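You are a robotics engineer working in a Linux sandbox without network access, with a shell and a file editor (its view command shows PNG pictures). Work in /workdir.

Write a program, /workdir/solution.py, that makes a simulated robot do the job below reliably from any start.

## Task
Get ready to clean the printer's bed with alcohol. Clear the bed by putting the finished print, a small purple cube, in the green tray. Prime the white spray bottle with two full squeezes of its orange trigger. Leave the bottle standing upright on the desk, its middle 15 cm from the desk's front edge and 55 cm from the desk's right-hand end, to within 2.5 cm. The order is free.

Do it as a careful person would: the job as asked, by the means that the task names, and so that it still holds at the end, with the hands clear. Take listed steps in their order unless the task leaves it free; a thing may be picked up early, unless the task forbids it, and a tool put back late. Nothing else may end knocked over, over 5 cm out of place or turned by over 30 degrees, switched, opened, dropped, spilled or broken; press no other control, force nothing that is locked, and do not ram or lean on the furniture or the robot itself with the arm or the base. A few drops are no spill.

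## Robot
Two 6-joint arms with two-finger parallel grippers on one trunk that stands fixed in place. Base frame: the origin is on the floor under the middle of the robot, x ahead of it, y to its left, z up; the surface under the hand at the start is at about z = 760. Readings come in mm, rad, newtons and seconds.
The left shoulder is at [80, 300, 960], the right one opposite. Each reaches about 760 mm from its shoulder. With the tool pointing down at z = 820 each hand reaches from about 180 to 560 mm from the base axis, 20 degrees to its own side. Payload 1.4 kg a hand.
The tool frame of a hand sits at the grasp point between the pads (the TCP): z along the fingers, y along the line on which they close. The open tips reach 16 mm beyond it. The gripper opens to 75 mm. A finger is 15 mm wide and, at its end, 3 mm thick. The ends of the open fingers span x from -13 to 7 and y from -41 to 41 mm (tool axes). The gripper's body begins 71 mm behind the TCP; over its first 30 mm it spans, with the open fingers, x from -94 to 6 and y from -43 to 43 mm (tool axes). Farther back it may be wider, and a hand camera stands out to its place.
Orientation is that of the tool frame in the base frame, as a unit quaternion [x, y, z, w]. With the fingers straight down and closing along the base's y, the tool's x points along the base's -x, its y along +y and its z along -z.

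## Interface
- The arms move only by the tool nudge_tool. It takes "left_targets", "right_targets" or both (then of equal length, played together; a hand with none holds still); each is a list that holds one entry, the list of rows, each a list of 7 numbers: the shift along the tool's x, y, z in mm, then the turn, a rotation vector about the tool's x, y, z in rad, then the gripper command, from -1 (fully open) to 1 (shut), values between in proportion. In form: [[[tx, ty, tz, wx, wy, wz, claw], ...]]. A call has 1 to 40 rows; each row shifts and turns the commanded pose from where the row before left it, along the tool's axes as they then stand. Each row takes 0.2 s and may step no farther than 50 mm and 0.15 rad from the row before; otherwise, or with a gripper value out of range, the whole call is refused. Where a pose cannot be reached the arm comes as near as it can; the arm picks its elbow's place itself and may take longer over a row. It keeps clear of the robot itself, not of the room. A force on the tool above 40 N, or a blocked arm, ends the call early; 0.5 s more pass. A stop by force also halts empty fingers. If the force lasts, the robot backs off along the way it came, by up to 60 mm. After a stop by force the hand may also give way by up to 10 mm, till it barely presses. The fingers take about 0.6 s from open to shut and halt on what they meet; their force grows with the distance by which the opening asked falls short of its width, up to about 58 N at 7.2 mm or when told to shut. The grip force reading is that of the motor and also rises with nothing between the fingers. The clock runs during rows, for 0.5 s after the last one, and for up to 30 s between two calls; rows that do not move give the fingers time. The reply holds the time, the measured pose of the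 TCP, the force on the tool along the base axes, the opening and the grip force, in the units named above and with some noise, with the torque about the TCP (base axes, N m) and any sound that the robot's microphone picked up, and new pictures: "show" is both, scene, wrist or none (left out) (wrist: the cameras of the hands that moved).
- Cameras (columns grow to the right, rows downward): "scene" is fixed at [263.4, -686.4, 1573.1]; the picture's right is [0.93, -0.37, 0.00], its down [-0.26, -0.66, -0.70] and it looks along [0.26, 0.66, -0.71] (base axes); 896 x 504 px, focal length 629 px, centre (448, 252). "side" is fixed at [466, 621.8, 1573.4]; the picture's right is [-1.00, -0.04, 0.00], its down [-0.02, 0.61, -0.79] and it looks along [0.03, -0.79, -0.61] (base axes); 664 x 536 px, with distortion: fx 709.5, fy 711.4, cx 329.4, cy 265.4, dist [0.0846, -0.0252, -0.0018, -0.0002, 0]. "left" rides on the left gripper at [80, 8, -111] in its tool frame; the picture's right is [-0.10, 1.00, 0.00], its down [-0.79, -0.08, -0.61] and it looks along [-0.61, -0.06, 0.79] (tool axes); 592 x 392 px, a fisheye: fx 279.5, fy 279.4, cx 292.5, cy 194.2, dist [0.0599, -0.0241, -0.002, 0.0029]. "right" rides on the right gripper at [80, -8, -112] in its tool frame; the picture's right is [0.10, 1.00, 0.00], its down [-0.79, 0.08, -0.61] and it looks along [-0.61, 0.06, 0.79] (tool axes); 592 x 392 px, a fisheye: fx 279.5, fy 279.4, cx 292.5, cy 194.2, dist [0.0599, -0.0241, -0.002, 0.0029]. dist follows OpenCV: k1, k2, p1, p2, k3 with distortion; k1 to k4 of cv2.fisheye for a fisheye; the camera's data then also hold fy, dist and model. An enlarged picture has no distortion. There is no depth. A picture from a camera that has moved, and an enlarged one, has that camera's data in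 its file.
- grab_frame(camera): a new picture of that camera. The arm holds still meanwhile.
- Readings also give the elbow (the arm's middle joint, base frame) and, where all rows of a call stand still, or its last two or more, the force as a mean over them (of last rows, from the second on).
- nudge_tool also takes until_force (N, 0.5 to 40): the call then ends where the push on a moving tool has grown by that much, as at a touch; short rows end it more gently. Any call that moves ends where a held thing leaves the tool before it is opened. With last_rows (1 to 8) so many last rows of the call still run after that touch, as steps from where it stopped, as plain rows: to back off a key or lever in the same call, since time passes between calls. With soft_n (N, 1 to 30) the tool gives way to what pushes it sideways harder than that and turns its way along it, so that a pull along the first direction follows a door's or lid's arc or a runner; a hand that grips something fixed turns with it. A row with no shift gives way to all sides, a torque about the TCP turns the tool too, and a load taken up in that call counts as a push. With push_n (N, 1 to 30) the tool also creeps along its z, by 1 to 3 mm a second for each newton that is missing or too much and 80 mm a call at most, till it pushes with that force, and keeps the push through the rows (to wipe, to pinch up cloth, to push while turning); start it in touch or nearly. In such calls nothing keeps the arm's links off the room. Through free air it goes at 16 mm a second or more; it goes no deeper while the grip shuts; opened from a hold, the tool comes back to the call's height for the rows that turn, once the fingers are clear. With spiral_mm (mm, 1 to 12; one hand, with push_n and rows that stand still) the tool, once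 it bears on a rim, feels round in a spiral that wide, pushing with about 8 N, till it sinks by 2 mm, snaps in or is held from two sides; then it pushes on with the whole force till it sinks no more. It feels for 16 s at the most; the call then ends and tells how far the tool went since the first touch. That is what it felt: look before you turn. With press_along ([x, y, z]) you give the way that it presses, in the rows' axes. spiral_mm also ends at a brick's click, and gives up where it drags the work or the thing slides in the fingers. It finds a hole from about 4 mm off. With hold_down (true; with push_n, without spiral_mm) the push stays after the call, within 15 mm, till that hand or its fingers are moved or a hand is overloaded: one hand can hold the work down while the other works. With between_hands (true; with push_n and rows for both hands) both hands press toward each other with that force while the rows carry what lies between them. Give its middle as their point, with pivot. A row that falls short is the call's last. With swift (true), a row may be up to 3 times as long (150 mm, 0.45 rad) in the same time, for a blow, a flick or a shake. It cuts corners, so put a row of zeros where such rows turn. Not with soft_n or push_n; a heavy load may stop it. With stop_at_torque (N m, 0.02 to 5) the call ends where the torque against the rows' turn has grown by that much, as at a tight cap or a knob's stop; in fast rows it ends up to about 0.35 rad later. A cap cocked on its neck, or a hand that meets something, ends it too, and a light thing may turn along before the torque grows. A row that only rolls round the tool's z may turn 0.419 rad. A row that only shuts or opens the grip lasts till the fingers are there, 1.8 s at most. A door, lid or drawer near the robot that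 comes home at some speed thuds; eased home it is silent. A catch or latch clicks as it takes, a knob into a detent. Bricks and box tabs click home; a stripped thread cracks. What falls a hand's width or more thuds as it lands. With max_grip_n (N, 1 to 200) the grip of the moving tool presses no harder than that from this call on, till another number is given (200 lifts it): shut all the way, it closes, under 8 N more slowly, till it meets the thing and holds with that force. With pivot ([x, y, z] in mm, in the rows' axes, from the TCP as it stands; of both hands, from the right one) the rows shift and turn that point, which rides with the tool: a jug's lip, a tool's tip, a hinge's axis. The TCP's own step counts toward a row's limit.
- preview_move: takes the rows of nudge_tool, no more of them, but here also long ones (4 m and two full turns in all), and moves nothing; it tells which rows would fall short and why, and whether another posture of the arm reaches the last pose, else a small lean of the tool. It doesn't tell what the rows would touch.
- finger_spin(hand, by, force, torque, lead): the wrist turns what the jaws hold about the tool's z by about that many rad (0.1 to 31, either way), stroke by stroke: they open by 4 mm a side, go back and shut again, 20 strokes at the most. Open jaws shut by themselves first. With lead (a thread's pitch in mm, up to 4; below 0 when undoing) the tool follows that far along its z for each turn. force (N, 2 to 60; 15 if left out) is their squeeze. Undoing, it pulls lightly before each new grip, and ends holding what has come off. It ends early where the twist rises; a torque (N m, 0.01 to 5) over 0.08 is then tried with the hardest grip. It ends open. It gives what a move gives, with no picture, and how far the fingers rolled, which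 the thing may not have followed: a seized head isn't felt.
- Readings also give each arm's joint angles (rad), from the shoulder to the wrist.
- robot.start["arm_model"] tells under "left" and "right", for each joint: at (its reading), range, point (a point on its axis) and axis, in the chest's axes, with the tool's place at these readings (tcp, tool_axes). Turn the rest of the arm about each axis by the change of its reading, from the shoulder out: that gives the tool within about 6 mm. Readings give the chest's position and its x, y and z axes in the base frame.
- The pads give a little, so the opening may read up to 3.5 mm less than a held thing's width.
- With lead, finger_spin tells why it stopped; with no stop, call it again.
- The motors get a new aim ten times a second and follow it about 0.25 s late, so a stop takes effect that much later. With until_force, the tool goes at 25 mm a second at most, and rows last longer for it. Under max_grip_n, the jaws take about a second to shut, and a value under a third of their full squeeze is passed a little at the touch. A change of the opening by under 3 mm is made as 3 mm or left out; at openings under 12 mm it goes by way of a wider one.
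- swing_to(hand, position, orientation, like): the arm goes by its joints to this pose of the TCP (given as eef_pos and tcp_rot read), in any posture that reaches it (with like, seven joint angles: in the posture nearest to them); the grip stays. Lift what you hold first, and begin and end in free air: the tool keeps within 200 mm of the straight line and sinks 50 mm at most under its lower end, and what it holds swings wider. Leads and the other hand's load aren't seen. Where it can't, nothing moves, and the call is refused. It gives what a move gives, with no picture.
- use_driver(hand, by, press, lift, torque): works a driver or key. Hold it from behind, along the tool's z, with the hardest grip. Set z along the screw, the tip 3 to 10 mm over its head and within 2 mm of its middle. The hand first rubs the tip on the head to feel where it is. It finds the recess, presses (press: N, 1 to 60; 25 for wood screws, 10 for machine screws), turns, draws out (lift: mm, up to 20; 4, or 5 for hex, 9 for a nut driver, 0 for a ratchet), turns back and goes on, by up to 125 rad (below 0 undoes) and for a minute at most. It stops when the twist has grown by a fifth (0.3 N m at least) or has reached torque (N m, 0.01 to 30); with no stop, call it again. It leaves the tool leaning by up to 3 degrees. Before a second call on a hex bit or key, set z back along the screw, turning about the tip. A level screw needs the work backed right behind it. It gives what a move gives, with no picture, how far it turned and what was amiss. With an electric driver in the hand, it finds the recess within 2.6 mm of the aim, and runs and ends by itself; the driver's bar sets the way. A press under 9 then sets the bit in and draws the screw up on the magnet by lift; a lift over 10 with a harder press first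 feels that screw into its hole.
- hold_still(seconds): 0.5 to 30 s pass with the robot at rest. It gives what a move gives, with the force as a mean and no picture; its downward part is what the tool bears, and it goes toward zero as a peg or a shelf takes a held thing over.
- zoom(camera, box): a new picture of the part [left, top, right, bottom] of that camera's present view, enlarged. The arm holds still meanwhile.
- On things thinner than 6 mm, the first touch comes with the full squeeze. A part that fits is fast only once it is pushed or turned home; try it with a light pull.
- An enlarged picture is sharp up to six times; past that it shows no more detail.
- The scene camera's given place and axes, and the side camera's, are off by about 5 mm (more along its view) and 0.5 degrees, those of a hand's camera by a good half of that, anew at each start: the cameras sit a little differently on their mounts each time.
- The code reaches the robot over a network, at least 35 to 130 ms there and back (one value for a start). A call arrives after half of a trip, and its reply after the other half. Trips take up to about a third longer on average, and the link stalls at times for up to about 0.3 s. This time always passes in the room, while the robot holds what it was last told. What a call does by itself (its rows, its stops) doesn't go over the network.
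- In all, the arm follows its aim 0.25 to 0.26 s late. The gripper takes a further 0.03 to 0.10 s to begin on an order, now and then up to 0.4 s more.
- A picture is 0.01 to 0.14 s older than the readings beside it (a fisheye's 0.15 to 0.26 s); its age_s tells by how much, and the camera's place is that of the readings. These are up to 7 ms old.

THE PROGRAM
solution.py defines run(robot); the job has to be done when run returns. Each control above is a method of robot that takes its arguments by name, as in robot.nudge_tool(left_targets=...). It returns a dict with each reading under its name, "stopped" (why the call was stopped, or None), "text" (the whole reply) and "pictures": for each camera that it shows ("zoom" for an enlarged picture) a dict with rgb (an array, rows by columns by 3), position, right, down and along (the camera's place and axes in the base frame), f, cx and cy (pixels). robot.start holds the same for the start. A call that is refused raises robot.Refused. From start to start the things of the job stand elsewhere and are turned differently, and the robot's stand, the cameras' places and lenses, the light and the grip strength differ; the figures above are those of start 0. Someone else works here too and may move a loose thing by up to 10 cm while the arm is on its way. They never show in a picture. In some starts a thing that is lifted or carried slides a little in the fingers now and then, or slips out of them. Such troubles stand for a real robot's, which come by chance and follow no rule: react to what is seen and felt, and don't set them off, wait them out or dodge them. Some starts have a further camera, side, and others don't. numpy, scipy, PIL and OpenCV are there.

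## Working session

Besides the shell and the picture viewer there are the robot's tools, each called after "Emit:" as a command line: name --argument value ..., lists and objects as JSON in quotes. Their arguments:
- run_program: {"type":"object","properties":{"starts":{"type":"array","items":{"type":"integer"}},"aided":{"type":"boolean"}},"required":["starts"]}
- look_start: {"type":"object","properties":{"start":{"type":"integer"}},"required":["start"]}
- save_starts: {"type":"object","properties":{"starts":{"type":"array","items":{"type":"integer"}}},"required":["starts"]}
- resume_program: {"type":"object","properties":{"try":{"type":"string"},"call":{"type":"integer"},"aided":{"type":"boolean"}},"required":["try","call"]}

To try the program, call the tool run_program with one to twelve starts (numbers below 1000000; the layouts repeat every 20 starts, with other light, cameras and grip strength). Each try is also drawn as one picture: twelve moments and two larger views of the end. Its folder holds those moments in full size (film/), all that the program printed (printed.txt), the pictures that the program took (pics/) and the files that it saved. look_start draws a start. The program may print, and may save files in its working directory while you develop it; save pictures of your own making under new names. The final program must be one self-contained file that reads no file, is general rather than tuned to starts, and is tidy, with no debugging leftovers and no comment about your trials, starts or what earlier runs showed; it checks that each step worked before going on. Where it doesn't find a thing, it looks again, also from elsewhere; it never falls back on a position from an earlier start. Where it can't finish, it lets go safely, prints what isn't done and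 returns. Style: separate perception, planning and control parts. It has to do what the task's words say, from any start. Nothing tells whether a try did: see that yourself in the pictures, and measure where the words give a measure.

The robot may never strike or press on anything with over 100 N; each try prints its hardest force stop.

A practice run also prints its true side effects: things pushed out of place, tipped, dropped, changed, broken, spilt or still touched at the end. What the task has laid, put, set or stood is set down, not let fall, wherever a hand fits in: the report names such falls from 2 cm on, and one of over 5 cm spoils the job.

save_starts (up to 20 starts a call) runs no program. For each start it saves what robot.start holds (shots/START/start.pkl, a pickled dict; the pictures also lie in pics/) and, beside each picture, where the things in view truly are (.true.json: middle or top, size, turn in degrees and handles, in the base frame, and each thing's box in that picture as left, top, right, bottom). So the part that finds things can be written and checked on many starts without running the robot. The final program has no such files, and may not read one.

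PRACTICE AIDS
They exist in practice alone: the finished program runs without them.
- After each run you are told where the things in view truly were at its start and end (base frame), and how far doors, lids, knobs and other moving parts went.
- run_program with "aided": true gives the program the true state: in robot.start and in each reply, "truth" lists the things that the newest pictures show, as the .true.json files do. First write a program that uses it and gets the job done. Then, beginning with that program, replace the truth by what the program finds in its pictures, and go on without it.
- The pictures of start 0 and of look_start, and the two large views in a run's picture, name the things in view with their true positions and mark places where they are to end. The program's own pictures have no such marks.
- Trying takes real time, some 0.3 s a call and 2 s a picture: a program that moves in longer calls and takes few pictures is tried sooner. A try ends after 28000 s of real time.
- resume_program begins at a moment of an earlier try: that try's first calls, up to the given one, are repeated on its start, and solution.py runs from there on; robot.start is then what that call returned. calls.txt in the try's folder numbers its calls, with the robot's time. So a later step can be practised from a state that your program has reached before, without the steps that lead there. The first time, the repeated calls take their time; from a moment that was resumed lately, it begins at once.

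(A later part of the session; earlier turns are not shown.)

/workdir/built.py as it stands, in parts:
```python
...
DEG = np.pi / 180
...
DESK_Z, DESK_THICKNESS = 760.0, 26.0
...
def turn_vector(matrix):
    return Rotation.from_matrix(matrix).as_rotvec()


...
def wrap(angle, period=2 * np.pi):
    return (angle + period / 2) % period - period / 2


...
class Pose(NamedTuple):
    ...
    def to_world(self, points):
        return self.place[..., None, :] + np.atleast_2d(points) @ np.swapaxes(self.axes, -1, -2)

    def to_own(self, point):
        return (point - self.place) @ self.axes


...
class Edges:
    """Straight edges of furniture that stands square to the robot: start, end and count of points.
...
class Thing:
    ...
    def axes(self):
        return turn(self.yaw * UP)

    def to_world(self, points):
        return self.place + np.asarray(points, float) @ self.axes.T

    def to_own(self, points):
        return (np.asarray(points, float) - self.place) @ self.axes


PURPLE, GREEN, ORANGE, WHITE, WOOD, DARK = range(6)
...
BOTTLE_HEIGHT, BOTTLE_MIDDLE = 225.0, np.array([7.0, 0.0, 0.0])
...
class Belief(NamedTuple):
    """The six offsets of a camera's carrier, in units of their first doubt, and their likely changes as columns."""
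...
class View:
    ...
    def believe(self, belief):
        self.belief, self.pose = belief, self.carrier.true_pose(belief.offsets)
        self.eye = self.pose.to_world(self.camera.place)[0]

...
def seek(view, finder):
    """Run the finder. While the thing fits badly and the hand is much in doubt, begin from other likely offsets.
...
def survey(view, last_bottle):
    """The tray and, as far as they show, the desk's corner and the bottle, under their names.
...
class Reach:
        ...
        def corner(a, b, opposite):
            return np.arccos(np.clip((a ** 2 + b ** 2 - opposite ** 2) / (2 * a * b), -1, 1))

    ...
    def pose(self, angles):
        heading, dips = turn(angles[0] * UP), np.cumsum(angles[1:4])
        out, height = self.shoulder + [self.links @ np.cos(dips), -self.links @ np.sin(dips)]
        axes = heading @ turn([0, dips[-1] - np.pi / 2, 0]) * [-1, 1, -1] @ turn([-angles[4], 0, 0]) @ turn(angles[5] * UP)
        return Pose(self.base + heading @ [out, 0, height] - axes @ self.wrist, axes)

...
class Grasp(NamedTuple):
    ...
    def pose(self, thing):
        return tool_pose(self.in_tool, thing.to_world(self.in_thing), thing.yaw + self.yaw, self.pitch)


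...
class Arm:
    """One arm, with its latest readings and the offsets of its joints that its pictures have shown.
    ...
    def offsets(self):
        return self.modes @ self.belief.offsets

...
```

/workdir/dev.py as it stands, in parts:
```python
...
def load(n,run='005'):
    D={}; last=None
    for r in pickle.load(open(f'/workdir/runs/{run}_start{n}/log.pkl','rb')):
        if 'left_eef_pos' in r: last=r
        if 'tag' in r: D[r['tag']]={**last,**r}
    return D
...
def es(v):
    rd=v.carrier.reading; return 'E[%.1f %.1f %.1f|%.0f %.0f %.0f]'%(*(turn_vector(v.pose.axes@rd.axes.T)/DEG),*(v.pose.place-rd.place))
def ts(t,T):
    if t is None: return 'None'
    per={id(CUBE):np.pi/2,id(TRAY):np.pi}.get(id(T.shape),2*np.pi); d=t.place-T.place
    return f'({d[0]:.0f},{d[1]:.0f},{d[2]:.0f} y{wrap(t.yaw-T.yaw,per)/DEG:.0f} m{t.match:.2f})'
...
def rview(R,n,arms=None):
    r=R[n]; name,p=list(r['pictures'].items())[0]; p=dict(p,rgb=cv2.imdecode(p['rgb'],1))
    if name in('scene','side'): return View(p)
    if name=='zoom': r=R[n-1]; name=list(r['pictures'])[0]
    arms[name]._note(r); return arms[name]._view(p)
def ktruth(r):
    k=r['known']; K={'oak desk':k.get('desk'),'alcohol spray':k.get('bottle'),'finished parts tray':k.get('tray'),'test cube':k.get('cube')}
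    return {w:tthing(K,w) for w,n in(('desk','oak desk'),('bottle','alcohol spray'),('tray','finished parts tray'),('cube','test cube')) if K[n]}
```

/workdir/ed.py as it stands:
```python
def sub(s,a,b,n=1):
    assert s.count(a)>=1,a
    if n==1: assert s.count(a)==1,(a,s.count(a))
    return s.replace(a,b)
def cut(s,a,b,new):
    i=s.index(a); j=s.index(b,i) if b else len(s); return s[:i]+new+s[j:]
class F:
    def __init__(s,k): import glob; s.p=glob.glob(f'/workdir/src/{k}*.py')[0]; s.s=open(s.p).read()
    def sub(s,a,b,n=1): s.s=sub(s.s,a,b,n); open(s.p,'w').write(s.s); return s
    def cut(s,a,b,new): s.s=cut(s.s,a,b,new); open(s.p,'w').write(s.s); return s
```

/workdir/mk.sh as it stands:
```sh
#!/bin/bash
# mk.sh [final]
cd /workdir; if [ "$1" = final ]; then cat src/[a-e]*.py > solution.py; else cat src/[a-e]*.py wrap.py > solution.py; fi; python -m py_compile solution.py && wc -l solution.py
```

```bash
cd /workdir && cat > e4.py <<'EOF'
from ed import F
a,b=F('a'),F('b')
a.cut("# From the desk's front right corner","CUBE_SIZE = 20.0",'''# From the desk's front right corner: the lower edge of its top's front face, and its right-hand end.
DESK = Edges(WOOD, (((0, 20, -DESK_THICKNESS), (0, 740, -DESK_THICKNESS), 90), ((330, 0, 0), (10, 0, 0), 54)))

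''')
b.sub('''"""The desk's front right corner. Its front face ends above the darker floor, and is mostly darker than its top."""''',
 '''"""The desk's front right corner. Its front face ends above the darker floor, but may be lighter or darker than its top."""''')
b.sub('''        return np.clip(rise, -0.1, 0.3) * np.roll''','''        crest = np.abs(rise) > 0.7 * ndimage.maximum_filter1d(np.abs(rise), 7, axis)
        return np.clip(rise, -0.1, 0.3) * crest * np.roll''')
EOF
python e4.py; cat > t58.py <<'EOF'
from dev import *
import built,sys
from multiprocessing import Pool
S=pickle.load(open('set2.pkl','rb'))
def job(s):
    D=S[s]
    class Rb: start=D['start']
    A={'right':Arm(Rb,'right')}; a=A['right']; out=[]
    for n in [D['ov'][0],D['tz']]+D['ov'][1:][-2:]:
        T=ktruth(D['R'][n]); v=rview(D['R'],n,A)
        if n==D['tz']: seek(v,find_tray); a.belief=v.belief; continue
        f=survey(v,T['bottle'] if n!=D['ov'][0] else None); a.belief=v.belief
        e=de=np.full(2,np.nan); m=np.nan
        if 'bottle' in f and n==D['ov'][-1]: e=f['desk'].to_own(f['bottle'].to_world(BOTTLE_MIDDLE))[:2]-(T['bottle'].to_world(BOTTLE_MIDDLE)-T['desk'].place)[:2]
        if 'desk' in f: de=f['desk'].to_own(f['tray'].place)-(T['tray'].place-T['desk'].place); m=f['desk'].match
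        out.append(np.r_[s,n,e,de[:2],m])
    return out
if __name__=='__main__':
    built.find_bottle=lambda v:None
    with Pool(2) as p: E=np.array(sum(p.map(job,list(S)),[]))
    np.set_printoptions(suppress=True)
    for e in E:
        if np.hypot(*e[2:4])>7.5 or not np.hypot(*e[4:6])<5 or e[6]<0.62: print(np.round(e,2))
    print(len(E),np.isfinite(E[:,2]).sum(),'mean',np.round(np.nanmean(E[:,2:],0),1),'sd',np.round(np.nanstd(E[:,2:],0),1))
EOF
OMP_NUM_THREADS=1 python t58.py 2>&1 | tail -20
```

```text
[ 24.   140.     7.02   4.17   0.49   0.37   0.87]
[ 14.   107.     6.35   7.48   1.43   2.18   0.88]
[11.   60.     nan   nan  0.11  5.2   0.81]
[8.   4.    nan  nan 4.05 3.42 0.55]
87 27 mean [3.1 3.1 0.3 0.9 0.9] sd [1.9 1.8 0.7 1.4 0. ]
```

```bash
cd /workdir; cat > t60.py <<'EOF'
from dev import *
import built,sys
from multiprocessing import Pool
S=pickle.load(open('set2.pkl','rb'))
def job(s):
    D=S[s]; rng=np.random.default_rng(s)
    class Rb: start=D['start']
    A={'left':Arm(Rb,'left')}; n=D['lf'][0]; T=ktruth(D['R'][n])['bottle']; out=[]
    v=rview(D['R'],n,A); t0=seek(v,find_bottle); u=v.belief.offsets.copy(); p0=v.pose
    out.append(ts(t0,T)+es(v))
    for k in range(2):
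        a=rng.uniform(0,6.28); off=np.r_[11*DEG*np.sin(a),11*DEG*np.cos(a),rng.normal(0,3*DEG),0,0,rng.normal(0,10)]/built.HAND_DOUBT
        v=rview(D['R'],n,A); v.believe(Belief(u-off))
        t=seek(v,find_bottle)
        if not t: out.append('None'); continue
        rel=v.pose.to_own(t.to_world([0,0,170]))-p0.to_own(t0.to_world([0,0,170]))
        tilt=np.linalg.norm(turn_vector(v.pose.axes@p0.axes.T)[:2])/DEG
        out.append('| m%.2f rel%.0f tilt%.1f yaw%.0f'%(t.match,np.linalg.norm(rel),tilt,wrap(t.yaw-t0.yaw)/DEG))
    return s,out
if __name__=='__main__':
    with Pool(2) as p: r=p.map(job,list(S))
    for s,o in r: print(s,*o)
EOF
time OMP_NUM_THREADS=1 python t60.py 2>&1 | tail -32
```

```text
49 (3,-12,0 y-2 m0.83)E[1.2 2.0 -0.8|1 0 -7] | m0.84 rel0 tilt0.1 yaw-7 | m0.82 rel0 tilt0.3 yaw5
48 (3,-5,0 y1 m0.88)E[3.8 -0.2 -0.5|0 -1 -4] | m0.89 rel0 tilt0.0 yaw-8 | m0.88 rel0 tilt0.3 yaw6
47 (-2,-16,0 y-3 m0.79)E[-2.6 1.8 0.7|-2 -2 -3] | m0.79 rel0 tilt0.1 yaw6 | m0.78 rel0 tilt0.1 yaw-1
46 (3,2,0 y0 m0.85)E[0.3 1.6 0.5|-4 1 -9] | m0.87 rel0 tilt0.3 yaw1 | m0.81 rel4 tilt4.3 yaw7
45 (0,-4,0 y0 m0.81)E[3.0 0.1 -0.5|-0 3 -3] | m0.80 rel1 tilt0.7 yaw3 | m0.83 rel1 tilt0.5 yaw5
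44 (3,-4,0 y-1 m0.87)E[2.2 2.7 -1.2|-2 1 -12] | m0.86 rel1 tilt0.4 yaw-6 | m0.87 rel1 tilt0.5 yaw-1
43 (6,-2,0 y-1 m0.87)E[-1.7 0.9 0.4|-1 -2 -6] | m0.86 rel0 tilt0.2 yaw5 | m0.84 rel2 tilt0.6 yaw9
42 (6,-4,-0 y-4 m0.94)E[-3.1 -3.2 0.7|-2 -1 5] | m0.94 rel0 tilt0.2 yaw10 | m0.94 rel0 tilt0.3 yaw12
41 (4,2,-0 y2 m0.86)E[0.1 -2.3 0.1|-2 -0 7] | m0.86 rel0 tilt0.2 yaw2 | m0.86 rel1 tilt0.4 yaw8
40 (2,-8,0 y1 m0.87)E[1.6 1.5 -1.1|1 -0 -6] | m0.87 rel0 tilt0.2 yaw10 | m0.87 rel0 tilt0.1 yaw-2
7 (-3,-19,0 y-4 m0.80)E[-2.2 2.2 -0.7|-1 -2 -2] | m0.80 rel0 tilt0.1 yaw-0 | m0.80 rel0 tilt0.1 yaw-6
33 (5,-8,0 y1 m0.88)E[5.0 2.3 -0.6|2 -1 -10] | m0.88 rel0 tilt0.0 yaw-0 | m0.85 rel0 tilt0.4 yaw-4
25 (1,-3,0 y-0 m0.77)E[3.1 -0.0 -0.5|-0 3 -3] | m0.78 rel0 tilt0.2 yaw-7 | m0.78 rel0 tilt0.2 yaw0
24 (4,2,0 y1 m0.81)E[2.2 3.4 0.2|-1 1 -10] | m0.81 rel0 tilt0.7 yaw-6 | m0.80 rel1 tilt0.9 yaw0
20 (3,-8,-0 y1 m0.83)E[1.8 1.6 -1.2|1 -0 -4] | m0.83 rel1 tilt0.5 yaw-9 | m0.83 rel1 tilt0.5 yaw-1
37 (4,-1,-0 y2 m0.83)E[4.2 -2.3 -1.2|-1 -0 2] | m0.82 rel0 tilt0.3 yaw8 | m0.83 rel0 tilt0.1 yaw5
22 (5,-3,-0 y-3 m0.92)E[-3.0 -3.5 0.8|-3 -1 5] | m0.91 rel0 tilt0.3 yaw-3 | m0.89 rel0 tilt1.0 yaw3
0 (3,-5,0 y2 m0.83)E[1.5 1.6 0.3|1 -1 -6] | m0.83 rel0 tilt0.1 yaw5 | m0.84 rel0 tilt0.3 yaw-1
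2 (6,-1,-0 y-2 m0.93)E[-2.9 -2.8 2.0|-1 -1 6] | m0.93 rel0 tilt0.1 yaw-6 | m0.92 rel0 tilt0.3 yaw-7
19 (4,-6,-0 y-1 m0.85)E[-0.5 -1.0 0.9|-1 -0 4] | m0.85 rel0 tilt0.1 yaw-6 | m0.85 rel0 tilt0.2 yaw-4
18 (9,-3,-0 y-1 m0.85)E[0.7 -4.8 -0.1|5 1 12] | m0.84 rel0 tilt0.1 yaw-3 | m0.85 rel0 tilt0.0 yaw-7
12 (3,-2,-0 y-1 m0.87)E[-2.0 -4.1 -0.3|-3 1 9] | m0.87 rel0 tilt0.3 yaw-9 | m0.88 rel0 tilt0.1 yaw-9
17 (4,-0,-0 y2 m0.82)E[4.3 -2.1 -1.2|-1 -1 1] | m0.82 rel0 tilt0.1 yaw4 | m0.82 rel0 tilt0.1 yaw-2
16 (6,-2,0 y-0 m0.87)E[1.8 -1.4 -0.0|-1 1 -0] | m0.87 rel0 tilt0.1 yaw2 | m0.87 rel0 tilt0.1 yaw-10
15 (6,2,0 y1 m0.84)E[1.6 -1.2 -0.0|-1 1 -0] | m0.85 rel0 tilt0.2 yaw8 | m0.85 rel0 tilt0.2 yaw-4
14 (6,-3,0 y-0 m0.85)E[2.9 0.9 -1.7|1 0 -5] | m0.85 rel0 tilt0.1 yaw6 | m0.85 rel0 tilt0.7 yaw5
11 (4,-8,0 y-2 m0.78)E[0.7 1.4 -0.6|-1 0 -4] | m0.79 rel0 tilt0.6 yaw-7 | m0.77 rel1 tilt0.3 yaw-1
8 (5,-4,-0 y1 m0.89)E[4.0 0.6 -0.5|1 -1 -2] | m0.89 rel0 tilt0.6 yaw-3 | m0.88 rel0 tilt0.0 yaw9
13 (4,-6,0 y2 m0.83)E[4.9 2.4 -0.6|2 -2 -11] | m0.86 rel0 tilt0.8 yaw9 | m0.84 rel0 tilt0.3 yaw-10
real	1m41.024s
user	2m52.017s
sys	0m0.857s
```

```bash
cd /workdir && ./mk.sh && for r in 024_start40 024_start46; do echo $r; sed -n '/== squeeze/,/== place_bottle/p' runs/$r/dbg.txt | grep "== sq\|click\|stopped in" | sed 's/ d(0 0 0).* w/ w/; s/{[^}]*}//' | cut -c1-150; done
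```

```text
1720 solution.py
024_start40
== squeeze
  60 102.7 l n4 w51.8 g33.8   heard: click
== squeeze
  67 111.1 l n4 w59.2 g9.5  stopped in row 1 (left hand): the held thing left the tool; the commanded pose is now the measured one heard: click
!! SETBACK squeeze the left arm was stopped in row 1 (left hand): the held thing left the tool; the commanded pose is now the measured one
!! SETBACK prime_bottle the left arm was stopped in row 1 (left hand): the held thing left the tool; the commanded pose is now the measured one
024_start46
== squeeze
  47 84.4 l n4 w52.0 g33.1   heard: click
== squeeze
  53 92.1 l n4 w52.6 g18.6  stopped in row 2 (left hand): the held thing left the tool; the commanded pose is now the measured one heard: click
!! SETBACK squeeze the left arm was stopped in row 2 (left hand): the held thing left the tool; the commanded pose is now the measured one
!! SETBACK prime_bottle the left arm was stopped in row 2 (left hand): the held thing left the tool; the commanded pose is now the measured one
```

Emit:
run_program --starts '[28,63,50,51,52,53,54,55,56,57,58,59]' --aided true

```text
start 28: the program ran to its end; ended at 161 s after 107 calls; force stops 0; side effects: none; picture: runs/025_start28/film.png
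truly, at the start (base frame, mm): test cube middle [690.0, -104.0, 918.0], turned -154.0 degrees; finished parts tray middle [472.0, -137.0, 775.0], turned -2.0 degrees; alcohol spray trigger middle [616.0, 25.0, 940.0], turned to -0.0 degrees (shut 0.0, open 20.0); alcohol spray middle [616.0, 56.0, 872.0], turned 90.0 degrees; oak desk middle [796.0, 395.0, 380.0], turned -90.0 degrees; printed bracket middle [412.0, -186.0, 782.0], turned -2.0 degrees; printed bracket middle [478.0, -184.0, 782.0], turned 10.0 degrees; test cube middle [440.0, -140.0, 774.0], turned 15.0 degrees; test cube middle [404.0, -132.0, 774.0], turned -2.0 degrees; printed gear middle [401.0, -82.0, 767.0], turned -2.0 degrees; printed gear middle [446.0, -80.0, 767.0], turned 18.0 degrees; printed gear middle [531.0, -92.0, 767.0], turned 38.0 degrees; front right levelling wheel middle [680.0, -285.0, 875.0], turned to -0.0 degrees (shut -1080.0, open 1080.0); printed bracket middle [695.0, 290.0, 778.0], turned -66.0 degrees; front left levelling wheel middle [680.0, -113.0, 875.0], turned to -0.0 degrees (shut -1080.0, open 1080.0); test cube middle [710.0, 408.0, 770.0], turned -39.0 degrees
truly, at the end (base frame, mm): test cube middle [534.0, -158.0, 774.0], turned -156.0 degrees; finished parts tray middle [472.0, -137.0, 775.0], turned -2.0 degrees; alcohol spray trigger middle [514.0, 8.0, 940.0], turned to -0.0 degrees (shut 0.0, open 20.0); alcohol spray middle [517.0, 39.0, 872.0], turned 84.0 degrees; oak desk middle [796.0, 395.0, 380.0], turned -90.0 degrees; printed bracket middle [412.0, -186.0, 782.0], turned -2.0 degrees; test cube middle [404.0, -132.0, 774.0], turned -2.0 degrees; test cube middle [440.0, -140.0, 774.0], turned 15.0 degrees; printed bracket middle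 [478.0, -184.0, 782.0], turned 10.0 degrees; printed gear middle [401.0, -82.0, 767.0], turned -2.0 degrees; printed gear middle [446.0, -80.0, 767.0], turned 18.0 degrees; printed gear middle [531.0, -92.0, 767.0], turned 38.0 degrees; front left levelling wheel middle [680.0, -113.0, 875.0], turned to -0.0 degrees (shut -1080.0, open 1080.0); front right levelling wheel middle [680.0, -285.0, 875.0], turned to -0.0 degrees (shut -1080.0, open 1080.0); build sheet middle [761.0, -199.0, 907.0], turned -90.0 degrees; print bed middle [765.0, -199.0, 896.0], slid to 110.0 (shut -50.0, open 110.0)
truly, parts that move: alcohol spray trigger turns from 0 (shut) to 20 (open) degrees: -0 at the start, -0 to 20 on the way, -0 at the end; front right levelling wheel turns from -1080 (shut) to 1080 (open) degrees: -0 at the start, -0 to -0 on the way, -0 at the end; front left levelling wheel turns from -1080 (shut) to 1080 (open) degrees: -0 at the start, -0 to -0 on the way, -0 at the end; print bed slides from -50 (shut) to 110 (open) mm: 110 at the start, 110 to 110 on the way, 110 at the end; printer start button slides from 0 (shut) to 2 (open) mm: -0 at the start, -0 to -0 on the way, -0 at the end; menu knob turns from 0 (shut) to 280 (open) degrees: 0 at the start, 0 to 0 on the way, 0 at the end; light bar switch turns from -13 (shut) to 13 (open) degrees: 13 at the start, 13 to 13 on the way, 13 at the end; left print head slides from 0 (shut) to 290 (open) mm: -0 at the start, -0 to -0 on the way, -0 at the end
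The job is done.

start 63: the program ran to its end; ended at 157 s after 107 calls; force stops 0; side effects: none; picture: runs/025_start63/film.png
truly, at the start (base frame, mm): test cube middle [702.0, -68.0, 918.0], turned -91.0 degrees; finished parts tray middle [529.0, -220.0, 775.0], turned 31.0 degrees; alcohol spray trigger middle [436.0, 181.0, 940.0], turned to -0.0 degrees (shut 0.0, open 20.0); alcohol spray middle [436.0, 212.0, 872.0], turned 90.0 degrees; oak desk middle [796.0, 445.0, 380.0], turned -90.0 degrees; test cube middle [469.0, -252.0, 774.0], turned 31.0 degrees; printed bracket middle [506.0, -294.0, 782.0], turned 31.0 degrees; printed gear middle [440.0, -213.0, 767.0], turned 31.0 degrees; test cube middle [504.0, -240.0, 774.0], turned 48.0 degrees; printed gear middle [476.0, -186.0, 767.0], turned 51.0 degrees; printed bracket middle [560.0, -256.0, 782.0], turned 43.0 degrees; printed gear middle [554.0, -150.0, 767.0], turned 71.0 degrees; front right levelling wheel middle [680.0, -235.0, 875.0], turned to -0.0 degrees (shut -1080.0, open 1080.0); front left levelling wheel middle [680.0, -63.0, 875.0], turned to -0.0 degrees (shut -1080.0, open 1080.0); build sheet middle [761.0, -149.0, 907.0], turned -90.0 degrees; print bed middle [765.0, -149.0, 896.0], slid to 110.0 (shut -50.0, open 110.0)
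truly, at the end (base frame, mm): test cube middle [527.0, -209.0, 774.0], turned -36.0 degrees; finished parts tray middle [529.0, -220.0, 775.0], turned 31.0 degrees; alcohol spray trigger middle [519.0, 57.0, 940.0], turned to -0.0 degrees (shut 0.0, open 20.0); alcohol spray middle [524.0, 87.0, 872.0], turned 81.0 degrees; oak desk middle [796.0, 445.0, 380.0], turned -90.0 degrees; printed gear middle [440.0, -213.0, 767.0], turned 31.0 degrees; printed gear middle [476.0, -186.0, 767.0], turned 51.0 degrees; test cube middle [469.0, -252.0, 774.0], turned 31.0 degrees; test cube middle [504.0, -240.0, 774.0], turned 48.0 degrees; printed gear middle [554.0, -150.0, 767.0], turned 71.0 degrees; printed bracket middle [506.0, -294.0, 782.0], turned 31.0 degrees; printed bracket middle [560.0, -256.0, 782.0], turned 43.0 degrees; front left levelling wheel middle [680.0, -63.0, 875.0], turned to -0.0 degrees (shut -1080.0, open 1080.0); front right levelling wheel middle [680.0, -235.0, 875.0], turned to -0.0 degrees (shut -1080.0, open 1080.0); build sheet middle [761.0, -149.0, 907.0], turned -90.0 degrees; print bed middle [765.0, -149.0, 896.0], slid to 110.0 (shut -50.0, open 110.0)
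truly, parts that move: alcohol spray trigger turns from 0 (shut) to 20 (open) degrees: -0 at the start, -0 to 20 on the way, -0 at the end; front right levelling wheel turns from -1080 (shut) to 1080 (open) degrees: -0 at the start, -0 to -0 on the way, -0 at the end; front left levelling wheel turns from -1080 (shut) to 1080 (open) degrees: -0 at the start, -0 to -0 on the way, -0 at the end; print bed slides from -50 (shut) to 110 (open) mm: 110 at the start, 110 to 110 on the way, 110 at the end; printer start button slides from 0 (shut) to 2 (open) mm: -0 at the start, -0 to -0 on the way, -0 at the end; menu knob turns from 0 (shut) to 280 (open) degrees: 0 at the start, 0 to 0 on the way, 0 at the end; left hot end fan turns from 0 (shut) to 360 (open) degrees: 0 at the start, 0 to 0 on the way, 0 at the end; left print head slides from 0 (shut) to 290 (open) mm: -0 at the start, -0 to -0 on the way, -0 at the end
The job is done.

start 50: the program ran to its end; ended at 171 s after 108 calls; force stops 0; side effects: none; picture: runs/025_start50/film.png
truly, at the start (base frame, mm): test cube middle [638.0, -101.0, 918.0], turned -159.0 degrees; finished parts tray middle [533.0, -174.0, 775.0], turned -128.0 degrees; alcohol spray trigger middle [435.0, 71.0, 940.0], turned to -0.0 degrees (shut 0.0, open 20.0); alcohol spray middle [435.0, 102.0, 872.0], turned 90.0 degrees; oak desk middle [746.0, 395.0, 380.0], turned -90.0 degrees; printed gear middle [535.0, -248.0, 767.0], turned -88.0 degrees; printed bracket middle [491.0, -151.0, 782.0], turned -116.0 degrees; front right levelling wheel middle [630.0, -285.0, 875.0], turned to -0.0 degrees (shut -1080.0, open 1080.0); test cube middle [550.0, -146.0, 774.0], turned -111.0 degrees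; printed gear middle [594.0, -187.0, 767.0], turned -108.0 degrees; printed bracket middle [645.0, 290.0, 778.0], turned -66.0 degrees; printed bracket middle [529.0, -97.0, 782.0], turned -128.0 degrees; test cube middle [577.0, -122.0, 774.0], turned -128.0 degrees; printed gear middle [619.0, -149.0, 767.0], turned -128.0 degrees; front left levelling wheel middle [630.0, -113.0, 875.0], turned to -0.0 degrees (shut -1080.0, open 1080.0); test cube middle [660.0, 408.0, 770.0], turned -39.0 degrees
truly, at the end (base frame, mm): test cube middle [485.0, -215.0, 774.0], turned -136.0 degrees; finished parts tray middle [533.0, -174.0, 775.0], turned -128.0 degrees; alcohol spray trigger middle [472.0, 1.0, 940.0], turned to -0.0 degrees (shut 0.0, open 20.0); alcohol spray middle [475.0, 31.0, 872.0], turned 86.0 degrees; oak desk middle [746.0, 395.0, 380.0], turned -90.0 degrees; printed bracket middle [491.0, -151.0, 782.0], turned -116.0 degrees; printed gear middle [535.0, -248.0, 767.0], turned -88.0 degrees; test cube middle [550.0, -146.0, 774.0], turned -111.0 degrees; printed bracket middle [529.0, -97.0, 782.0], turned -128.0 degrees; front left levelling wheel middle [630.0, -113.0, 875.0], turned to 0.0 degrees (shut -1080.0, open 1080.0); front right levelling wheel middle [630.0, -285.0, 875.0], turned to 0.0 degrees (shut -1080.0, open 1080.0); test cube middle [577.0, -122.0, 774.0], turned -128.0 degrees; printed gear middle [594.0, -187.0, 767.0], turned -108.0 degrees; printed gear middle [619.0, -149.0, 767.0], turned -128.0 degrees; build sheet middle [712.0, -199.0, 907.0], turned -90.0 degrees; printed bracket middle [645.0, 290.0, 778.0], turned -66.0 degrees
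truly, parts that move: alcohol spray trigger turns from 0 (shut) to 20 (open) degrees: -0 at the start, -0 to 20 on the way, -0 at the end; front right levelling wheel turns from -1080 (shut) to 1080 (open) degrees: -0 at the start, -0 to -0 on the way, 0 at the end; front left levelling wheel turns from -1080 (shut) to 1080 (open) degrees: -0 at the start, -0 to -0 on the way, 0 at the end; print bed slides from -50 (shut) to 110 (open) mm: 110 at the start, 110 to 110 on the way, 110 at the end; menu knob turns from 0 (shut) to 280 (open) degrees: 0 at the start, 0 to 0 on the way, 0 at the end; printer start button slides from 0 (shut) to 2 (open) mm: -0 at the start, -0 to -0 on the way, -0 at the end; rear left levelling wheel turns from -1080 (shut) to 1080 (open) degrees: -0 at the start, -0 to -0 on the way, 0 at the end; left hot end fan turns from 0 (shut) to 360 (open) degrees: 0 at the start, 0 to 0 on the way, 0 at the end
Setback: the cube has moved as the hand came near.
The job is done.

start 51: the program ran to its end; ended at 183 s after 115 calls; force stops 0; side effects: none; picture: runs/025_start51/film.png
truly, at the start (base frame, mm): test cube middle [630.0, -169.0, 918.0], turned 118.0 degrees; finished parts tray middle [417.0, -131.0, 775.0], turned 5.0 degrees; alcohol spray trigger middle [508.0, 121.0, 940.0], turned to -0.0 degrees (shut 0.0, open 20.0); alcohol spray middle [508.0, 152.0, 872.0], turned 90.0 degrees; oak desk middle [746.0, 395.0, 380.0], turned -90.0 degrees; printed bracket middle [364.0, -187.0, 782.0], turned 5.0 degrees; printed bracket middle [429.0, -177.0, 782.0], turned 17.0 degrees; test cube middle [385.0, -138.0, 774.0], turned 22.0 degrees; test cube middle [349.0, -134.0, 774.0], turned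 5.0 degrees; front right levelling wheel middle [630.0, -285.0, 875.0], turned to -0.0 degrees (shut -1080.0, open 1080.0); printed gear middle [340.0, -86.0, 767.0], turned 5.0 degrees; printed gear middle [384.0, -78.0, 767.0], turned 25.0 degrees; printed gear middle [470.0, -79.0, 767.0], turned 45.0 degrees; printed bracket middle [645.0, 290.0, 778.0], turned -66.0 degrees; front left levelling wheel middle [630.0, -113.0, 875.0], turned to -0.0 degrees (shut -1080.0, open 1080.0); test cube middle [660.0, 408.0, 770.0], turned -39.0 degrees
truly, at the end (base frame, mm): test cube middle [476.0, -144.0, 774.0], turned 114.0 degrees; finished parts tray middle [417.0, -131.0, 775.0], turned 5.0 degrees; alcohol spray trigger middle [475.0, 6.0, 940.0], turned to -0.0 degrees (shut 0.0, open 20.0); alcohol spray middle [476.0, 37.0, 872.0], turned 87.0 degrees; oak desk middle [746.0, 395.0, 380.0], turned -90.0 degrees; printed bracket middle [364.0, -187.0, 782.0], turned 5.0 degrees; test cube middle [349.0, -134.0, 774.0], turned 5.0 degrees; test cube middle [385.0, -138.0, 774.0], turned 22.0 degrees; printed bracket middle [429.0, -177.0, 782.0], turned 17.0 degrees; printed gear middle [340.0, -86.0, 767.0], turned 5.0 degrees; printed gear middle [384.0, -78.0, 767.0], turned 25.0 degrees; printed gear middle [470.0, -79.0, 767.0], turned 45.0 degrees; front left levelling wheel middle [630.0, -113.0, 875.0], turned to -0.0 degrees (shut -1080.0, open 1080.0); front right levelling wheel middle [630.0, -285.0, 875.0], turned to -0.0 degrees (shut -1080.0, open 1080.0); printed bracket middle [645.0, 290.0, 778.0], turned -66.0 degrees; build sheet middle [712.0, -199.0, 907.0], turned -90.0 degrees
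truly, parts that move: alcohol spray trigger turns from 0 (shut) to 20 (open) degrees: -0 at the start, -0 to 20 on the way, -0 at the end; front right levelling wheel turns from -1080 (shut) to 1080 (open) degrees: -0 at the start, -0 to -0 on the way, -0 at the end; front left levelling wheel turns from -1080 (shut) to 1080 (open) degrees: -0 at the start, -0 to -0 on the way, -0 at the end; print bed slides from -50 (shut) to 110 (open) mm: 110 at the start, 110 to 110 on the way, 110 at the end; printer start button slides from 0 (shut) to 2 (open) mm: -0 at the start, -0 to -0 on the way, -0 at the end; menu knob turns from 0 (shut) to 280 (open) degrees: 0 at the start, 0 to 0 on the way, 0 at the end; rear left levelling wheel turns from -1080 (shut) to 1080 (open) degrees: -0 at the start, -0 to -0 on the way, -0 at the end; light bar switch turns from -13 (shut) to 13 (open) degrees: 13 at the start, 13 to 13 on the way, 13 at the end
Setback: the cube has moved as the hand came near.
The job is done.

start 52: the program ran to its end; ended at 183 s after 120 calls; force stops 0; side effects: none; picture: runs/025_start52/film.png
truly, at the start (base frame, mm): test cube middle [664.0, -132.0, 918.0], turned -163.0 degrees; finished parts tray middle [557.0, -312.0, 775.0], turned -76.0 degrees; alcohol spray trigger middle [628.0, 90.0, 940.0], turned to -0.0 degrees (shut 0.0, open 20.0); alcohol spray middle [628.0, 121.0, 872.0], turned 90.0 degrees; oak desk middle [796.0, 395.0, 380.0], turned -90.0 degrees; printed bracket middle [493.0, -268.0, 782.0], turned -76.0 degrees; printed bracket middle [513.0, -331.0, 782.0], turned -64.0 degrees; test cube middle [545.0, -282.0, 774.0], turned -59.0 degrees; test cube middle [543.0, -245.0, 774.0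], turned -76.0 degrees; printed gear middle [589.0, -228.0, 767.0], turned -76.0 degrees; printed gear middle [604.0, -271.0, 767.0], turned -56.0 degrees; printed gear middle [617.0, -356.0, 767.0], turned -36.0 degrees; front right levelling wheel middle [680.0, -285.0, 875.0], turned to -0.0 degrees (shut -1080.0, open 1080.0); printed bracket middle [695.0, 290.0, 778.0], turned -66.0 degrees; front left levelling wheel middle [680.0, -113.0, 875.0], turned to -0.0 degrees (shut -1080.0, open 1080.0); test cube middle [710.0, 408.0, 770.0], turned -39.0 degrees
truly, at the end (base frame, mm): test cube middle [546.0, -369.0, 774.0], turned 134.0 degrees; finished parts tray middle [557.0, -312.0, 775.0], turned -76.0 degrees; alcohol spray trigger middle [510.0, 4.0, 940.0], turned to -0.0 degrees (shut 0.0, open 20.0); alcohol spray middle [517.0, 33.0, 872.0], turned 75.0 degrees; oak desk middle [796.0, 395.0, 380.0], turned -90.0 degrees; printed bracket middle [493.0, -268.0, 782.0], turned -76.0 degrees; test cube middle [543.0, -245.0, 774.0], turned -76.0 degrees; printed bracket middle [513.0, -331.0, 782.0], turned -64.0 degrees; test cube middle [545.0, -282.0, 774.0], turned -59.0 degrees; printed gear middle [589.0, -228.0, 767.0], turned -76.0 degrees; printed gear middle [604.0, -271.0, 767.0], turned -56.0 degrees; front left levelling wheel middle [680.0, -113.0, 875.0], turned to 0.0 degrees (shut -1080.0, open 1080.0); front right levelling wheel middle [680.0, -285.0, 875.0], turned to 0.0 degrees (shut -1080.0, open 1080.0); printed gear middle [617.0, -356.0, 767.0], turned -36.0 degrees; build sheet middle [762.0, -199.0, 907.0], turned -90.0 degrees; print bed middle [765.0, -199.0, 896.0], slid to 110.0 (shut -50.0, open 110.0)
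truly, parts that move: alcohol spray trigger turns from 0 (shut) to 20 (open) degrees: -0 at the start, -0 to 20 on the way, -0 at the end; front right levelling wheel turns from -1080 (shut) to 1080 (open) degrees: -0 at the start, -0 to -0 on the way, 0 at the end; front left levelling wheel turns from -1080 (shut) to 1080 (open) degrees: -0 at the start, -0 to -0 on the way, 0 at the end; print bed slides from -50 (shut) to 110 (open) mm: 110 at the start, 110 to 110 on the way, 110 at the end; printer start button slides from 0 (shut) to 2 (open) mm: -0 at the start, -0 to -0 on the way, -0 at the end; menu knob turns from 0 (shut) to 280 (open) degrees: 0 at the start, 0 to 0 on the way, 0 at the end; rear left levelling wheel turns from -1080 (shut) to 1080 (open) degrees: -0 at the start, -0 to -0 on the way, 0 at the end; light bar switch turns from -13 (shut) to 13 (open) degrees: 13 at the start, 13 to 13 on the way, 13 at the end
Setback: the cube has moved as the hand came near.
Setback: the bottle has slipped in the fingers.
The job is done.

start 53: the program ran to its end; ended at 172 s after 105 calls; force stops 0; side effects: none; picture: runs/025_start53/film.png
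truly, at the start (base frame, mm): test cube middle [667.0, -142.0, 918.0], turned -150.0 degrees; finished parts tray middle [484.0, -304.0, 775.0], turned -138.0 degrees; alcohol spray trigger middle [636.0, 100.0, 940.0], turned to -0.0 degrees (shut 0.0, open 20.0); alcohol spray middle [636.0, 131.0, 872.0], turned 90.0 degrees; oak desk middle [796.0, 395.0, 380.0], turned -90.0 degrees; printed bracket middle [446.0, -275.0, 782.0], turned -126.0 degrees; test cube middle [505.0, -280.0, 774.0], turned -121.0 degrees; printed gear middle [473.0, -377.0, 767.0], turned -98.0 degrees; printed bracket middle [493.0, -227.0, 782.0], turned -138.0 degrees; test cube middle [536.0, -260.0, 774.0], turned -138.0 degrees; printed gear middle [542.0, -327.0, 767.0], turned -118.0 degrees; printed gear middle [573.0, -293.0, 767.0], turned -138.0 degrees; front right levelling wheel middle [680.0, -285.0, 875.0], turned to -0.0 degrees (shut -1080.0, open 1080.0); printed bracket middle [695.0, 290.0, 778.0], turned -66.0 degrees; front left levelling wheel middle [680.0, -113.0, 875.0], turned to -0.0 degrees (shut -1080.0, open 1080.0); test cube middle [710.0, 408.0, 770.0], turned -39.0 degrees
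truly, at the end (base frame, mm): test cube middle [420.0, -327.0, 774.0], turned -135.0 degrees; finished parts tray middle [484.0, -304.0, 775.0], turned -138.0 degrees; alcohol spray trigger middle [532.0, 11.0, 940.0], turned to -0.0 degrees (shut 0.0, open 20.0); alcohol spray middle [534.0, 42.0, 872.0], turned 85.0 degrees; oak desk middle [796.0, 395.0, 380.0], turned -90.0 degrees; printed bracket middle [446.0, -275.0, 782.0], turned -126.0 degrees; printed bracket middle [493.0, -227.0, 782.0], turned -138.0 degrees; test cube middle [505.0, -280.0, 774.0], turned -121.0 degrees; test cube middle [536.0, -260.0, 774.0], turned -138.0 degrees; printed gear middle [473.0, -377.0, 767.0], turned -98.0 degrees; printed gear middle [542.0, -327.0, 767.0], turned -118.0 degrees; printed gear middle [573.0, -293.0, 767.0], turned -138.0 degrees; front left levelling wheel middle [680.0, -113.0, 875.0], turned to 0.0 degrees (shut -1080.0, open 1080.0); front right levelling wheel middle [680.0, -285.0, 875.0], turned to 0.0 degrees (shut -1080.0, open 1080.0); build sheet middle [761.0, -199.0, 907.0], turned -90.0 degrees; print bed middle [765.0, -199.0, 896.0], slid to 110.0 (shut -50.0, open 110.0)
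truly, parts that move: alcohol spray trigger turns from 0 (shut) to 20 (open) degrees: -0 at the start, -0 to 20 on the way, -0 at the end; front right levelling wheel turns from -1080 (shut) to 1080 (open) degrees: -0 at the start, -0 to -0 on the way, 0 at the end; front left levelling wheel turns from -1080 (shut) to 1080 (open) degrees: -0 at the start, -0 to -0 on the way, 0 at the end; print bed slides from -50 (shut) to 110 (open) mm: 110 at the start, 110 to 110 on the way, 110 at the end; printer start button slides from 0 (shut) to 2 (open) mm: -0 at the start, -0 to -0 on the way, -0 at the end; menu knob turns from 0 (shut) to 280 (open) degrees: 0 at the start, 0 to 0 on the way, 0 at the end; rear left levelling wheel turns from -1080 (shut) to 1080 (open) degrees: -0 at the start, -0 to -0 on the way, 0 at the end; light bar switch turns from -13 (shut) to 13 (open) degrees: 13 at the start, 13 to 13 on the way, 13 at the end
The job is done.

start 54: the program ran to its end; ended at 295 s after 222 calls; force stops 0; side effects: none; picture: runs/025_start54/film.png
truly, at the start (base frame, mm): test cube middle [713.0, -107.0, 918.0], turned 61.0 degrees; finished parts tray middle [552.0, -188.0, 775.0], turned 69.0 degrees; alcohol spray trigger middle [588.0, 157.0, 940.0], turned to -0.0 degrees (shut 0.0, open 20.0); alcohol spray middle [588.0, 188.0, 872.0], turned 90.0 degrees; oak desk middle [796.0, 445.0, 380.0], turned -90.0 degrees; printed gear middle [477.0, -237.0, 767.0], turned 69.0 degrees; test cube middle [525.0, -250.0, 774.0], turned 69.0 degrees; printed gear middle [490.0, -194.0, 767.0], turned 89.0 degrees; test cube middle [544.0, -219.0, 774.0], turned 86.0 degrees; printed bracket middle [579.0, -260.0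, 782.0], turned 69.0 degrees; printed bracket middle [599.0, -197.0, 782.0], turned 81.0 degrees; printed gear middle [529.0, -118.0, 767.0], turned 109.0 degrees; front right levelling wheel middle [680.0, -235.0, 875.0], turned to -0.0 degrees (shut -1080.0, open 1080.0); printed bracket middle [695.0, 340.0, 778.0], turned -66.0 degrees; test cube middle [710.0, 458.0, 770.0], turned -39.0 degrees; front left levelling wheel middle [680.0, -63.0, 875.0], turned to -0.0 degrees (shut -1080.0, open 1080.0)
truly, at the end (base frame, mm): test cube middle [713.0, -107.0, 918.0], turned 61.0 degrees; finished parts tray middle [552.0, -188.0, 775.0], turned 69.0 degrees; alcohol spray trigger middle [528.0, 54.0, 940.0], turned to -0.0 degrees (shut 0.0, open 20.0); alcohol spray middle [529.0, 84.0, 872.0], turned 88.0 degrees; oak desk middle [796.0, 445.0, 380.0], turned -90.0 degrees; printed gear middle [490.0, -194.0, 767.0], turned 89.0 degrees; printed gear middle [477.0, -237.0, 767.0], turned 69.0 degrees; printed gear middle [529.0, -118.0, 767.0], turned 109.0 degrees; test cube middle [525.0, -250.0, 774.0], turned 69.0 degrees; test cube middle [544.0, -219.0, 774.0], turned 86.0 degrees; printed bracket middle [599.0, -197.0, 782.0], turned 81.0 degrees; printed bracket middle [579.0, -260.0, 782.0], turned 69.0 degrees; front left levelling wheel middle [680.0, -63.0, 875.0], turned to -0.0 degrees (shut -1080.0, open 1080.0); front right levelling wheel middle [680.0, -235.0, 875.0], turned to -0.0 degrees (shut -1080.0, open 1080.0); build sheet middle [761.0, -149.0, 907.0], turned -90.0 degrees; print bed middle [765.0, -149.0, 896.0], slid to 110.0 (shut -50.0, open 110.0)
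truly, parts that move: alcohol spray trigger turns from 0 (shut) to 20 (open) degrees: -0 at the start, -0 to 20 on the way, -0 at the end; front right levelling wheel turns from -1080 (shut) to 1080 (open) degrees: -0 at the start, -0 to -0 on the way, -0 at the end; front left levelling wheel turns from -1080 (shut) to 1080 (open) degrees: -0 at the start, -0 to -0 on the way, -0 at the end; print bed slides from -50 (shut) to 110 (open) mm: 110 at the start, 110 to 110 on the way, 110 at the end; printer start button slides from 0 (shut) to 2 (open) mm: -0 at the start, -0 to -0 on the way, -0 at the end; menu knob turns from 0 (shut) to 280 (open) degrees: 0 at the start, 0 to 0 on the way, 0 at the end; rear left levelling wheel turns from -1080 (shut) to 1080 (open) degrees: -0 at the start, -0 to -0 on the way, -0 at the end; light bar switch turns from -13 (shut) to 13 (open) degrees: 13 at the start, 13 to 13 on the way, 13 at the end
Setback: the cube has moved as the hand came near.
Setback: the cube has moved as the hand came near.
Setback: the cube has moved as the hand came near.
Setback: the cube has moved as the hand came near.
Setback: the cube has moved as the hand came near.
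Setback: the cube has moved as the hand came near.
Setback: the cube has moved as the hand came near.
Setback: the cube has moved as the hand came near.
Setback: the bottle has slipped in the fingers.
Not done: the cube is not in the tray.

start 55: the program ran to its end; ended at 207 s after 140 calls; force stops 0; side effects: none; picture: runs/025_start55/film.png
truly, at the start (base frame, mm): test cube middle [738.0, -161.0, 918.0], turned -74.0 degrees; finished parts tray middle [646.0, -202.0, 775.0], turned -110.0 degrees; alcohol spray trigger middle [584.0, 165.0, 940.0], turned to -0.0 degrees (shut 0.0, open 20.0); alcohol spray middle [584.0, 196.0, 872.0], turned 90.0 degrees; oak desk middle [846.0, 395.0, 380.0], turned -90.0 degrees; printed bracket middle [599.0, -194.0, 782.0], turned -98.0 degrees; printed gear middle [671.0, -271.0, 767.0], turned -70.0 degrees; printed bracket middle [617.0, -130.0, 782.0], turned -110.0 degrees; test cube middle [653.0, -171.0, 774.0], turned -93.0 degrees; front right levelling wheel middle [730.0, -285.0, 875.0], turned to -0.0 degrees (shut -1080.0, open 1080.0); test cube middle [672.0, -139.0, 774.0], turned -110.0 degrees; printed gear middle [708.0, -194.0, 767.0], turned -90.0 degrees; printed bracket middle [745.0, 290.0, 778.0], turned -66.0 degrees; printed gear middle [719.0, -151.0, 767.0], turned -110.0 degrees; front left levelling wheel middle [730.0, -113.0, 875.0], turned to -0.0 degrees (shut -1080.0, open 1080.0); test cube middle [760.0, 408.0, 770.0], turned -39.0 degrees
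truly, at the end (base frame, mm): test cube middle [614.0, -248.0, 774.0], turned -37.0 degrees; finished parts tray middle [646.0, -202.0, 775.0], turned -110.0 degrees; alcohol spray trigger middle [582.0, 9.0, 940.0], turned to -0.0 degrees (shut 0.0, open 20.0); alcohol spray middle [585.0, 39.0, 872.0], turned 85.0 degrees; oak desk middle [846.0, 395.0, 380.0], turned -90.0 degrees; printed bracket middle [599.0, -194.0, 782.0], turned -98.0 degrees; printed bracket middle [617.0, -130.0, 782.0], turned -110.0 degrees; test cube middle [653.0, -171.0, 774.0], turned -93.0 degrees; test cube middle [672.0, -139.0, 774.0], turned -110.0 degrees; front left levelling wheel middle [730.0, -113.0, 875.0], turned to 0.0 degrees (shut -1080.0, open 1080.0); front right levelling wheel middle [730.0, -285.0, 875.0], turned to 0.0 degrees (shut -1080.0, open 1080.0); printed gear middle [671.0, -271.0, 767.0], turned -70.0 degrees; printed gear middle [708.0, -194.0, 767.0], turned -90.0 degrees; printed gear middle [719.0, -151.0, 767.0], turned -110.0 degrees; build sheet middle [812.0, -199.0, 907.0], turned -90.0 degrees; print bed middle [815.0, -199.0, 896.0], slid to 110.0 (shut -50.0, open 110.0)
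truly, parts that move: alcohol spray trigger turns from 0 (shut) to 20 (open) degrees: -0 at the start, -0 to 20 on the way, -0 at the end; front right levelling wheel turns from -1080 (shut) to 1080 (open) degrees: -0 at the start, -0 to -0 on the way, 0 at the end; front left levelling wheel turns from -1080 (shut) to 1080 (open) degrees: -0 at the start, -0 to -0 on the way, 0 at the end; print bed slides from -50 (shut) to 110 (open) mm: 110 at the start, 110 to 110 on the way, 110 at the end; printer start button slides from 0 (shut) to 2 (open) mm: -0 at the start, -0 to -0 on the way, -0 at the end; menu knob turns from 0 (shut) to 280 (open) degrees: 0 at the start, 0 to 0 on the way, 0 at the end; rear left levelling wheel turns from -1080 (shut) to 1080 (open) degrees: -0 at the start, -0 to -0 on the way, 0 at the end; light bar switch turns from -13 (shut) to 13 (open) degrees: 13 at the start, 13 to 13 on the way, 13 at the end
Setback: the bottle has slipped in the fingers.
The job is done.

start 56: the program ran to its end; ended at 170 s after 110 calls; force stops 0; side effects: none; picture: runs/025_start56/film.png
truly, at the start (base frame, mm): test cube middle [628.0, -103.0, 918.0], turned -93.0 degrees; finished parts tray middle [486.0, -283.0, 775.0], turned -153.0 degrees; alcohol spray trigger middle [602.0, 160.0, 940.0], turned to -0.0 degrees (shut 0.0, open 20.0); alcohol spray middle [602.0, 191.0, 872.0], turned 90.0 degrees; oak desk middle [746.0, 395.0, 380.0], turned -90.0 degrees; printed gear middle [456.0, -351.0, 767.0], turned -113.0 degrees; printed bracket middle [458.0, -245.0, 782.0], turned -141.0 degrees; test cube middle [513.0, -265.0, 774.0], turned -136.0 degrees; printed gear middle [536.0, -320.0, 767.0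], turned -133.0 degrees; printed bracket middle [515.0, -211.0, 782.0], turned -153.0 degrees; test cube middle [548.0, -255.0, 774.0], turned -153.0 degrees; printed gear middle [575.0, -297.0, 767.0], turned -153.0 degrees; front right levelling wheel middle [630.0, -285.0, 875.0], turned to -0.0 degrees (shut -1080.0, open 1080.0); printed bracket middle [645.0, 290.0, 778.0], turned -66.0 degrees; front left levelling wheel middle [630.0, -113.0, 875.0], turned to -0.0 degrees (shut -1080.0, open 1080.0); test cube middle [660.0, 408.0, 770.0], turned -39.0 degrees
truly, at the end (base frame, mm): test cube middle [417.0, -294.0, 774.0], turned -61.0 degrees; finished parts tray middle [486.0, -283.0, 775.0], turned -153.0 degrees; alcohol spray trigger middle [472.0, 6.0, 940.0], turned to -0.0 degrees (shut 0.0, open 20.0); alcohol spray middle [475.0, 37.0, 872.0], turned 85.0 degrees; oak desk middle [746.0, 395.0, 380.0], turned -90.0 degrees; printed bracket middle [458.0, -245.0, 782.0], turned -141.0 degrees; printed bracket middle [515.0, -211.0, 782.0], turned -153.0 degrees; test cube middle [513.0, -265.0, 774.0], turned -136.0 degrees; printed gear middle [456.0, -351.0, 767.0], turned -113.0 degrees; test cube middle [548.0, -255.0, 774.0], turned -153.0 degrees; printed gear middle [536.0, -320.0, 767.0], turned -133.0 degrees; front left levelling wheel middle [630.0, -113.0, 875.0], turned to 0.0 degrees (shut -1080.0, open 1080.0); front right levelling wheel middle [630.0, -285.0, 875.0], turned to 0.0 degrees (shut -1080.0, open 1080.0); printed gear middle [575.0, -297.0, 767.0], turned -153.0 degrees; printed bracket middle [645.0, 290.0, 778.0], turned -66.0 degrees; build sheet middle [712.0, -199.0, 907.0], turned -90.0 degrees
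truly, parts that move: alcohol spray trigger turns from 0 (shut) to 20 (open) degrees: -0 at the start, -0 to 20 on the way, -0 at the end; front right levelling wheel turns from -1080 (shut) to 1080 (open) degrees: -0 at the start, -0 to -0 on the way, 0 at the end; front left levelling wheel turns from -1080 (shut) to 1080 (open) degrees: -0 at the start, -0 to -0 on the way, 0 at the end; print bed slides from -50 (shut) to 110 (open) mm: 110 at the start, 110 to 110 on the way, 110 at the end; menu knob turns from 0 (shut) to 280 (open) degrees: 0 at the start, 0 to 0 on the way, 0 at the end; left hot end fan turns from 0 (shut) to 360 (open) degrees: 0 at the start, 0 to 0 on the way, 0 at the end; printer start button slides from 0 (shut) to 2 (open) mm: -0 at the start, -0 to -0 on the way, -0 at the end; rear left levelling wheel turns from -1080 (shut) to 1080 (open) degrees: -0 at the start, -0 to -0 on the way, 0 at the end
The job is done.

start 57: the program ran to its end; ended at 171 s after 112 calls; force stops 0; side effects: none; picture: runs/025_start57/film.png
truly, at the start (base frame, mm): test cube middle [681.0, -171.0, 918.0], turned 3.0 degrees; finished parts tray middle [476.0, -195.0, 775.0], turned 30.0 degrees; alcohol spray trigger middle [616.0, 8.0, 940.0], turned to -0.0 degrees (shut 0.0, open 20.0); alcohol spray middle [616.0, 39.0, 872.0], turned 90.0 degrees; oak desk middle [796.0, 345.0, 380.0], turned -90.0 degrees; printed bracket middle [452.0, -268.0, 782.0], turned 30.0 degrees; test cube middle [416.0, -227.0, 774.0], turned 30.0 degrees; test cube middle [450.0, -215.0, 774.0], turned 47.0 degrees; printed gear middle [387.0, -187.0, 767.0], turned 30.0 degrees; printed bracket middle [507.0, -231.0, 782.0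], turned 42.0 degrees; printed gear middle [424.0, -161.0, 767.0], turned 50.0 degrees; printed gear middle [501.0, -126.0, 767.0], turned 70.0 degrees; front right levelling wheel middle [680.0, -335.0, 875.0], turned to -0.0 degrees (shut -1080.0, open 1080.0); front left levelling wheel middle [680.0, -163.0, 875.0], turned to -0.0 degrees (shut -1080.0, open 1080.0); printed bracket middle [695.0, 240.0, 778.0], turned -66.0 degrees; test cube middle [710.0, 358.0, 770.0], turned -39.0 degrees
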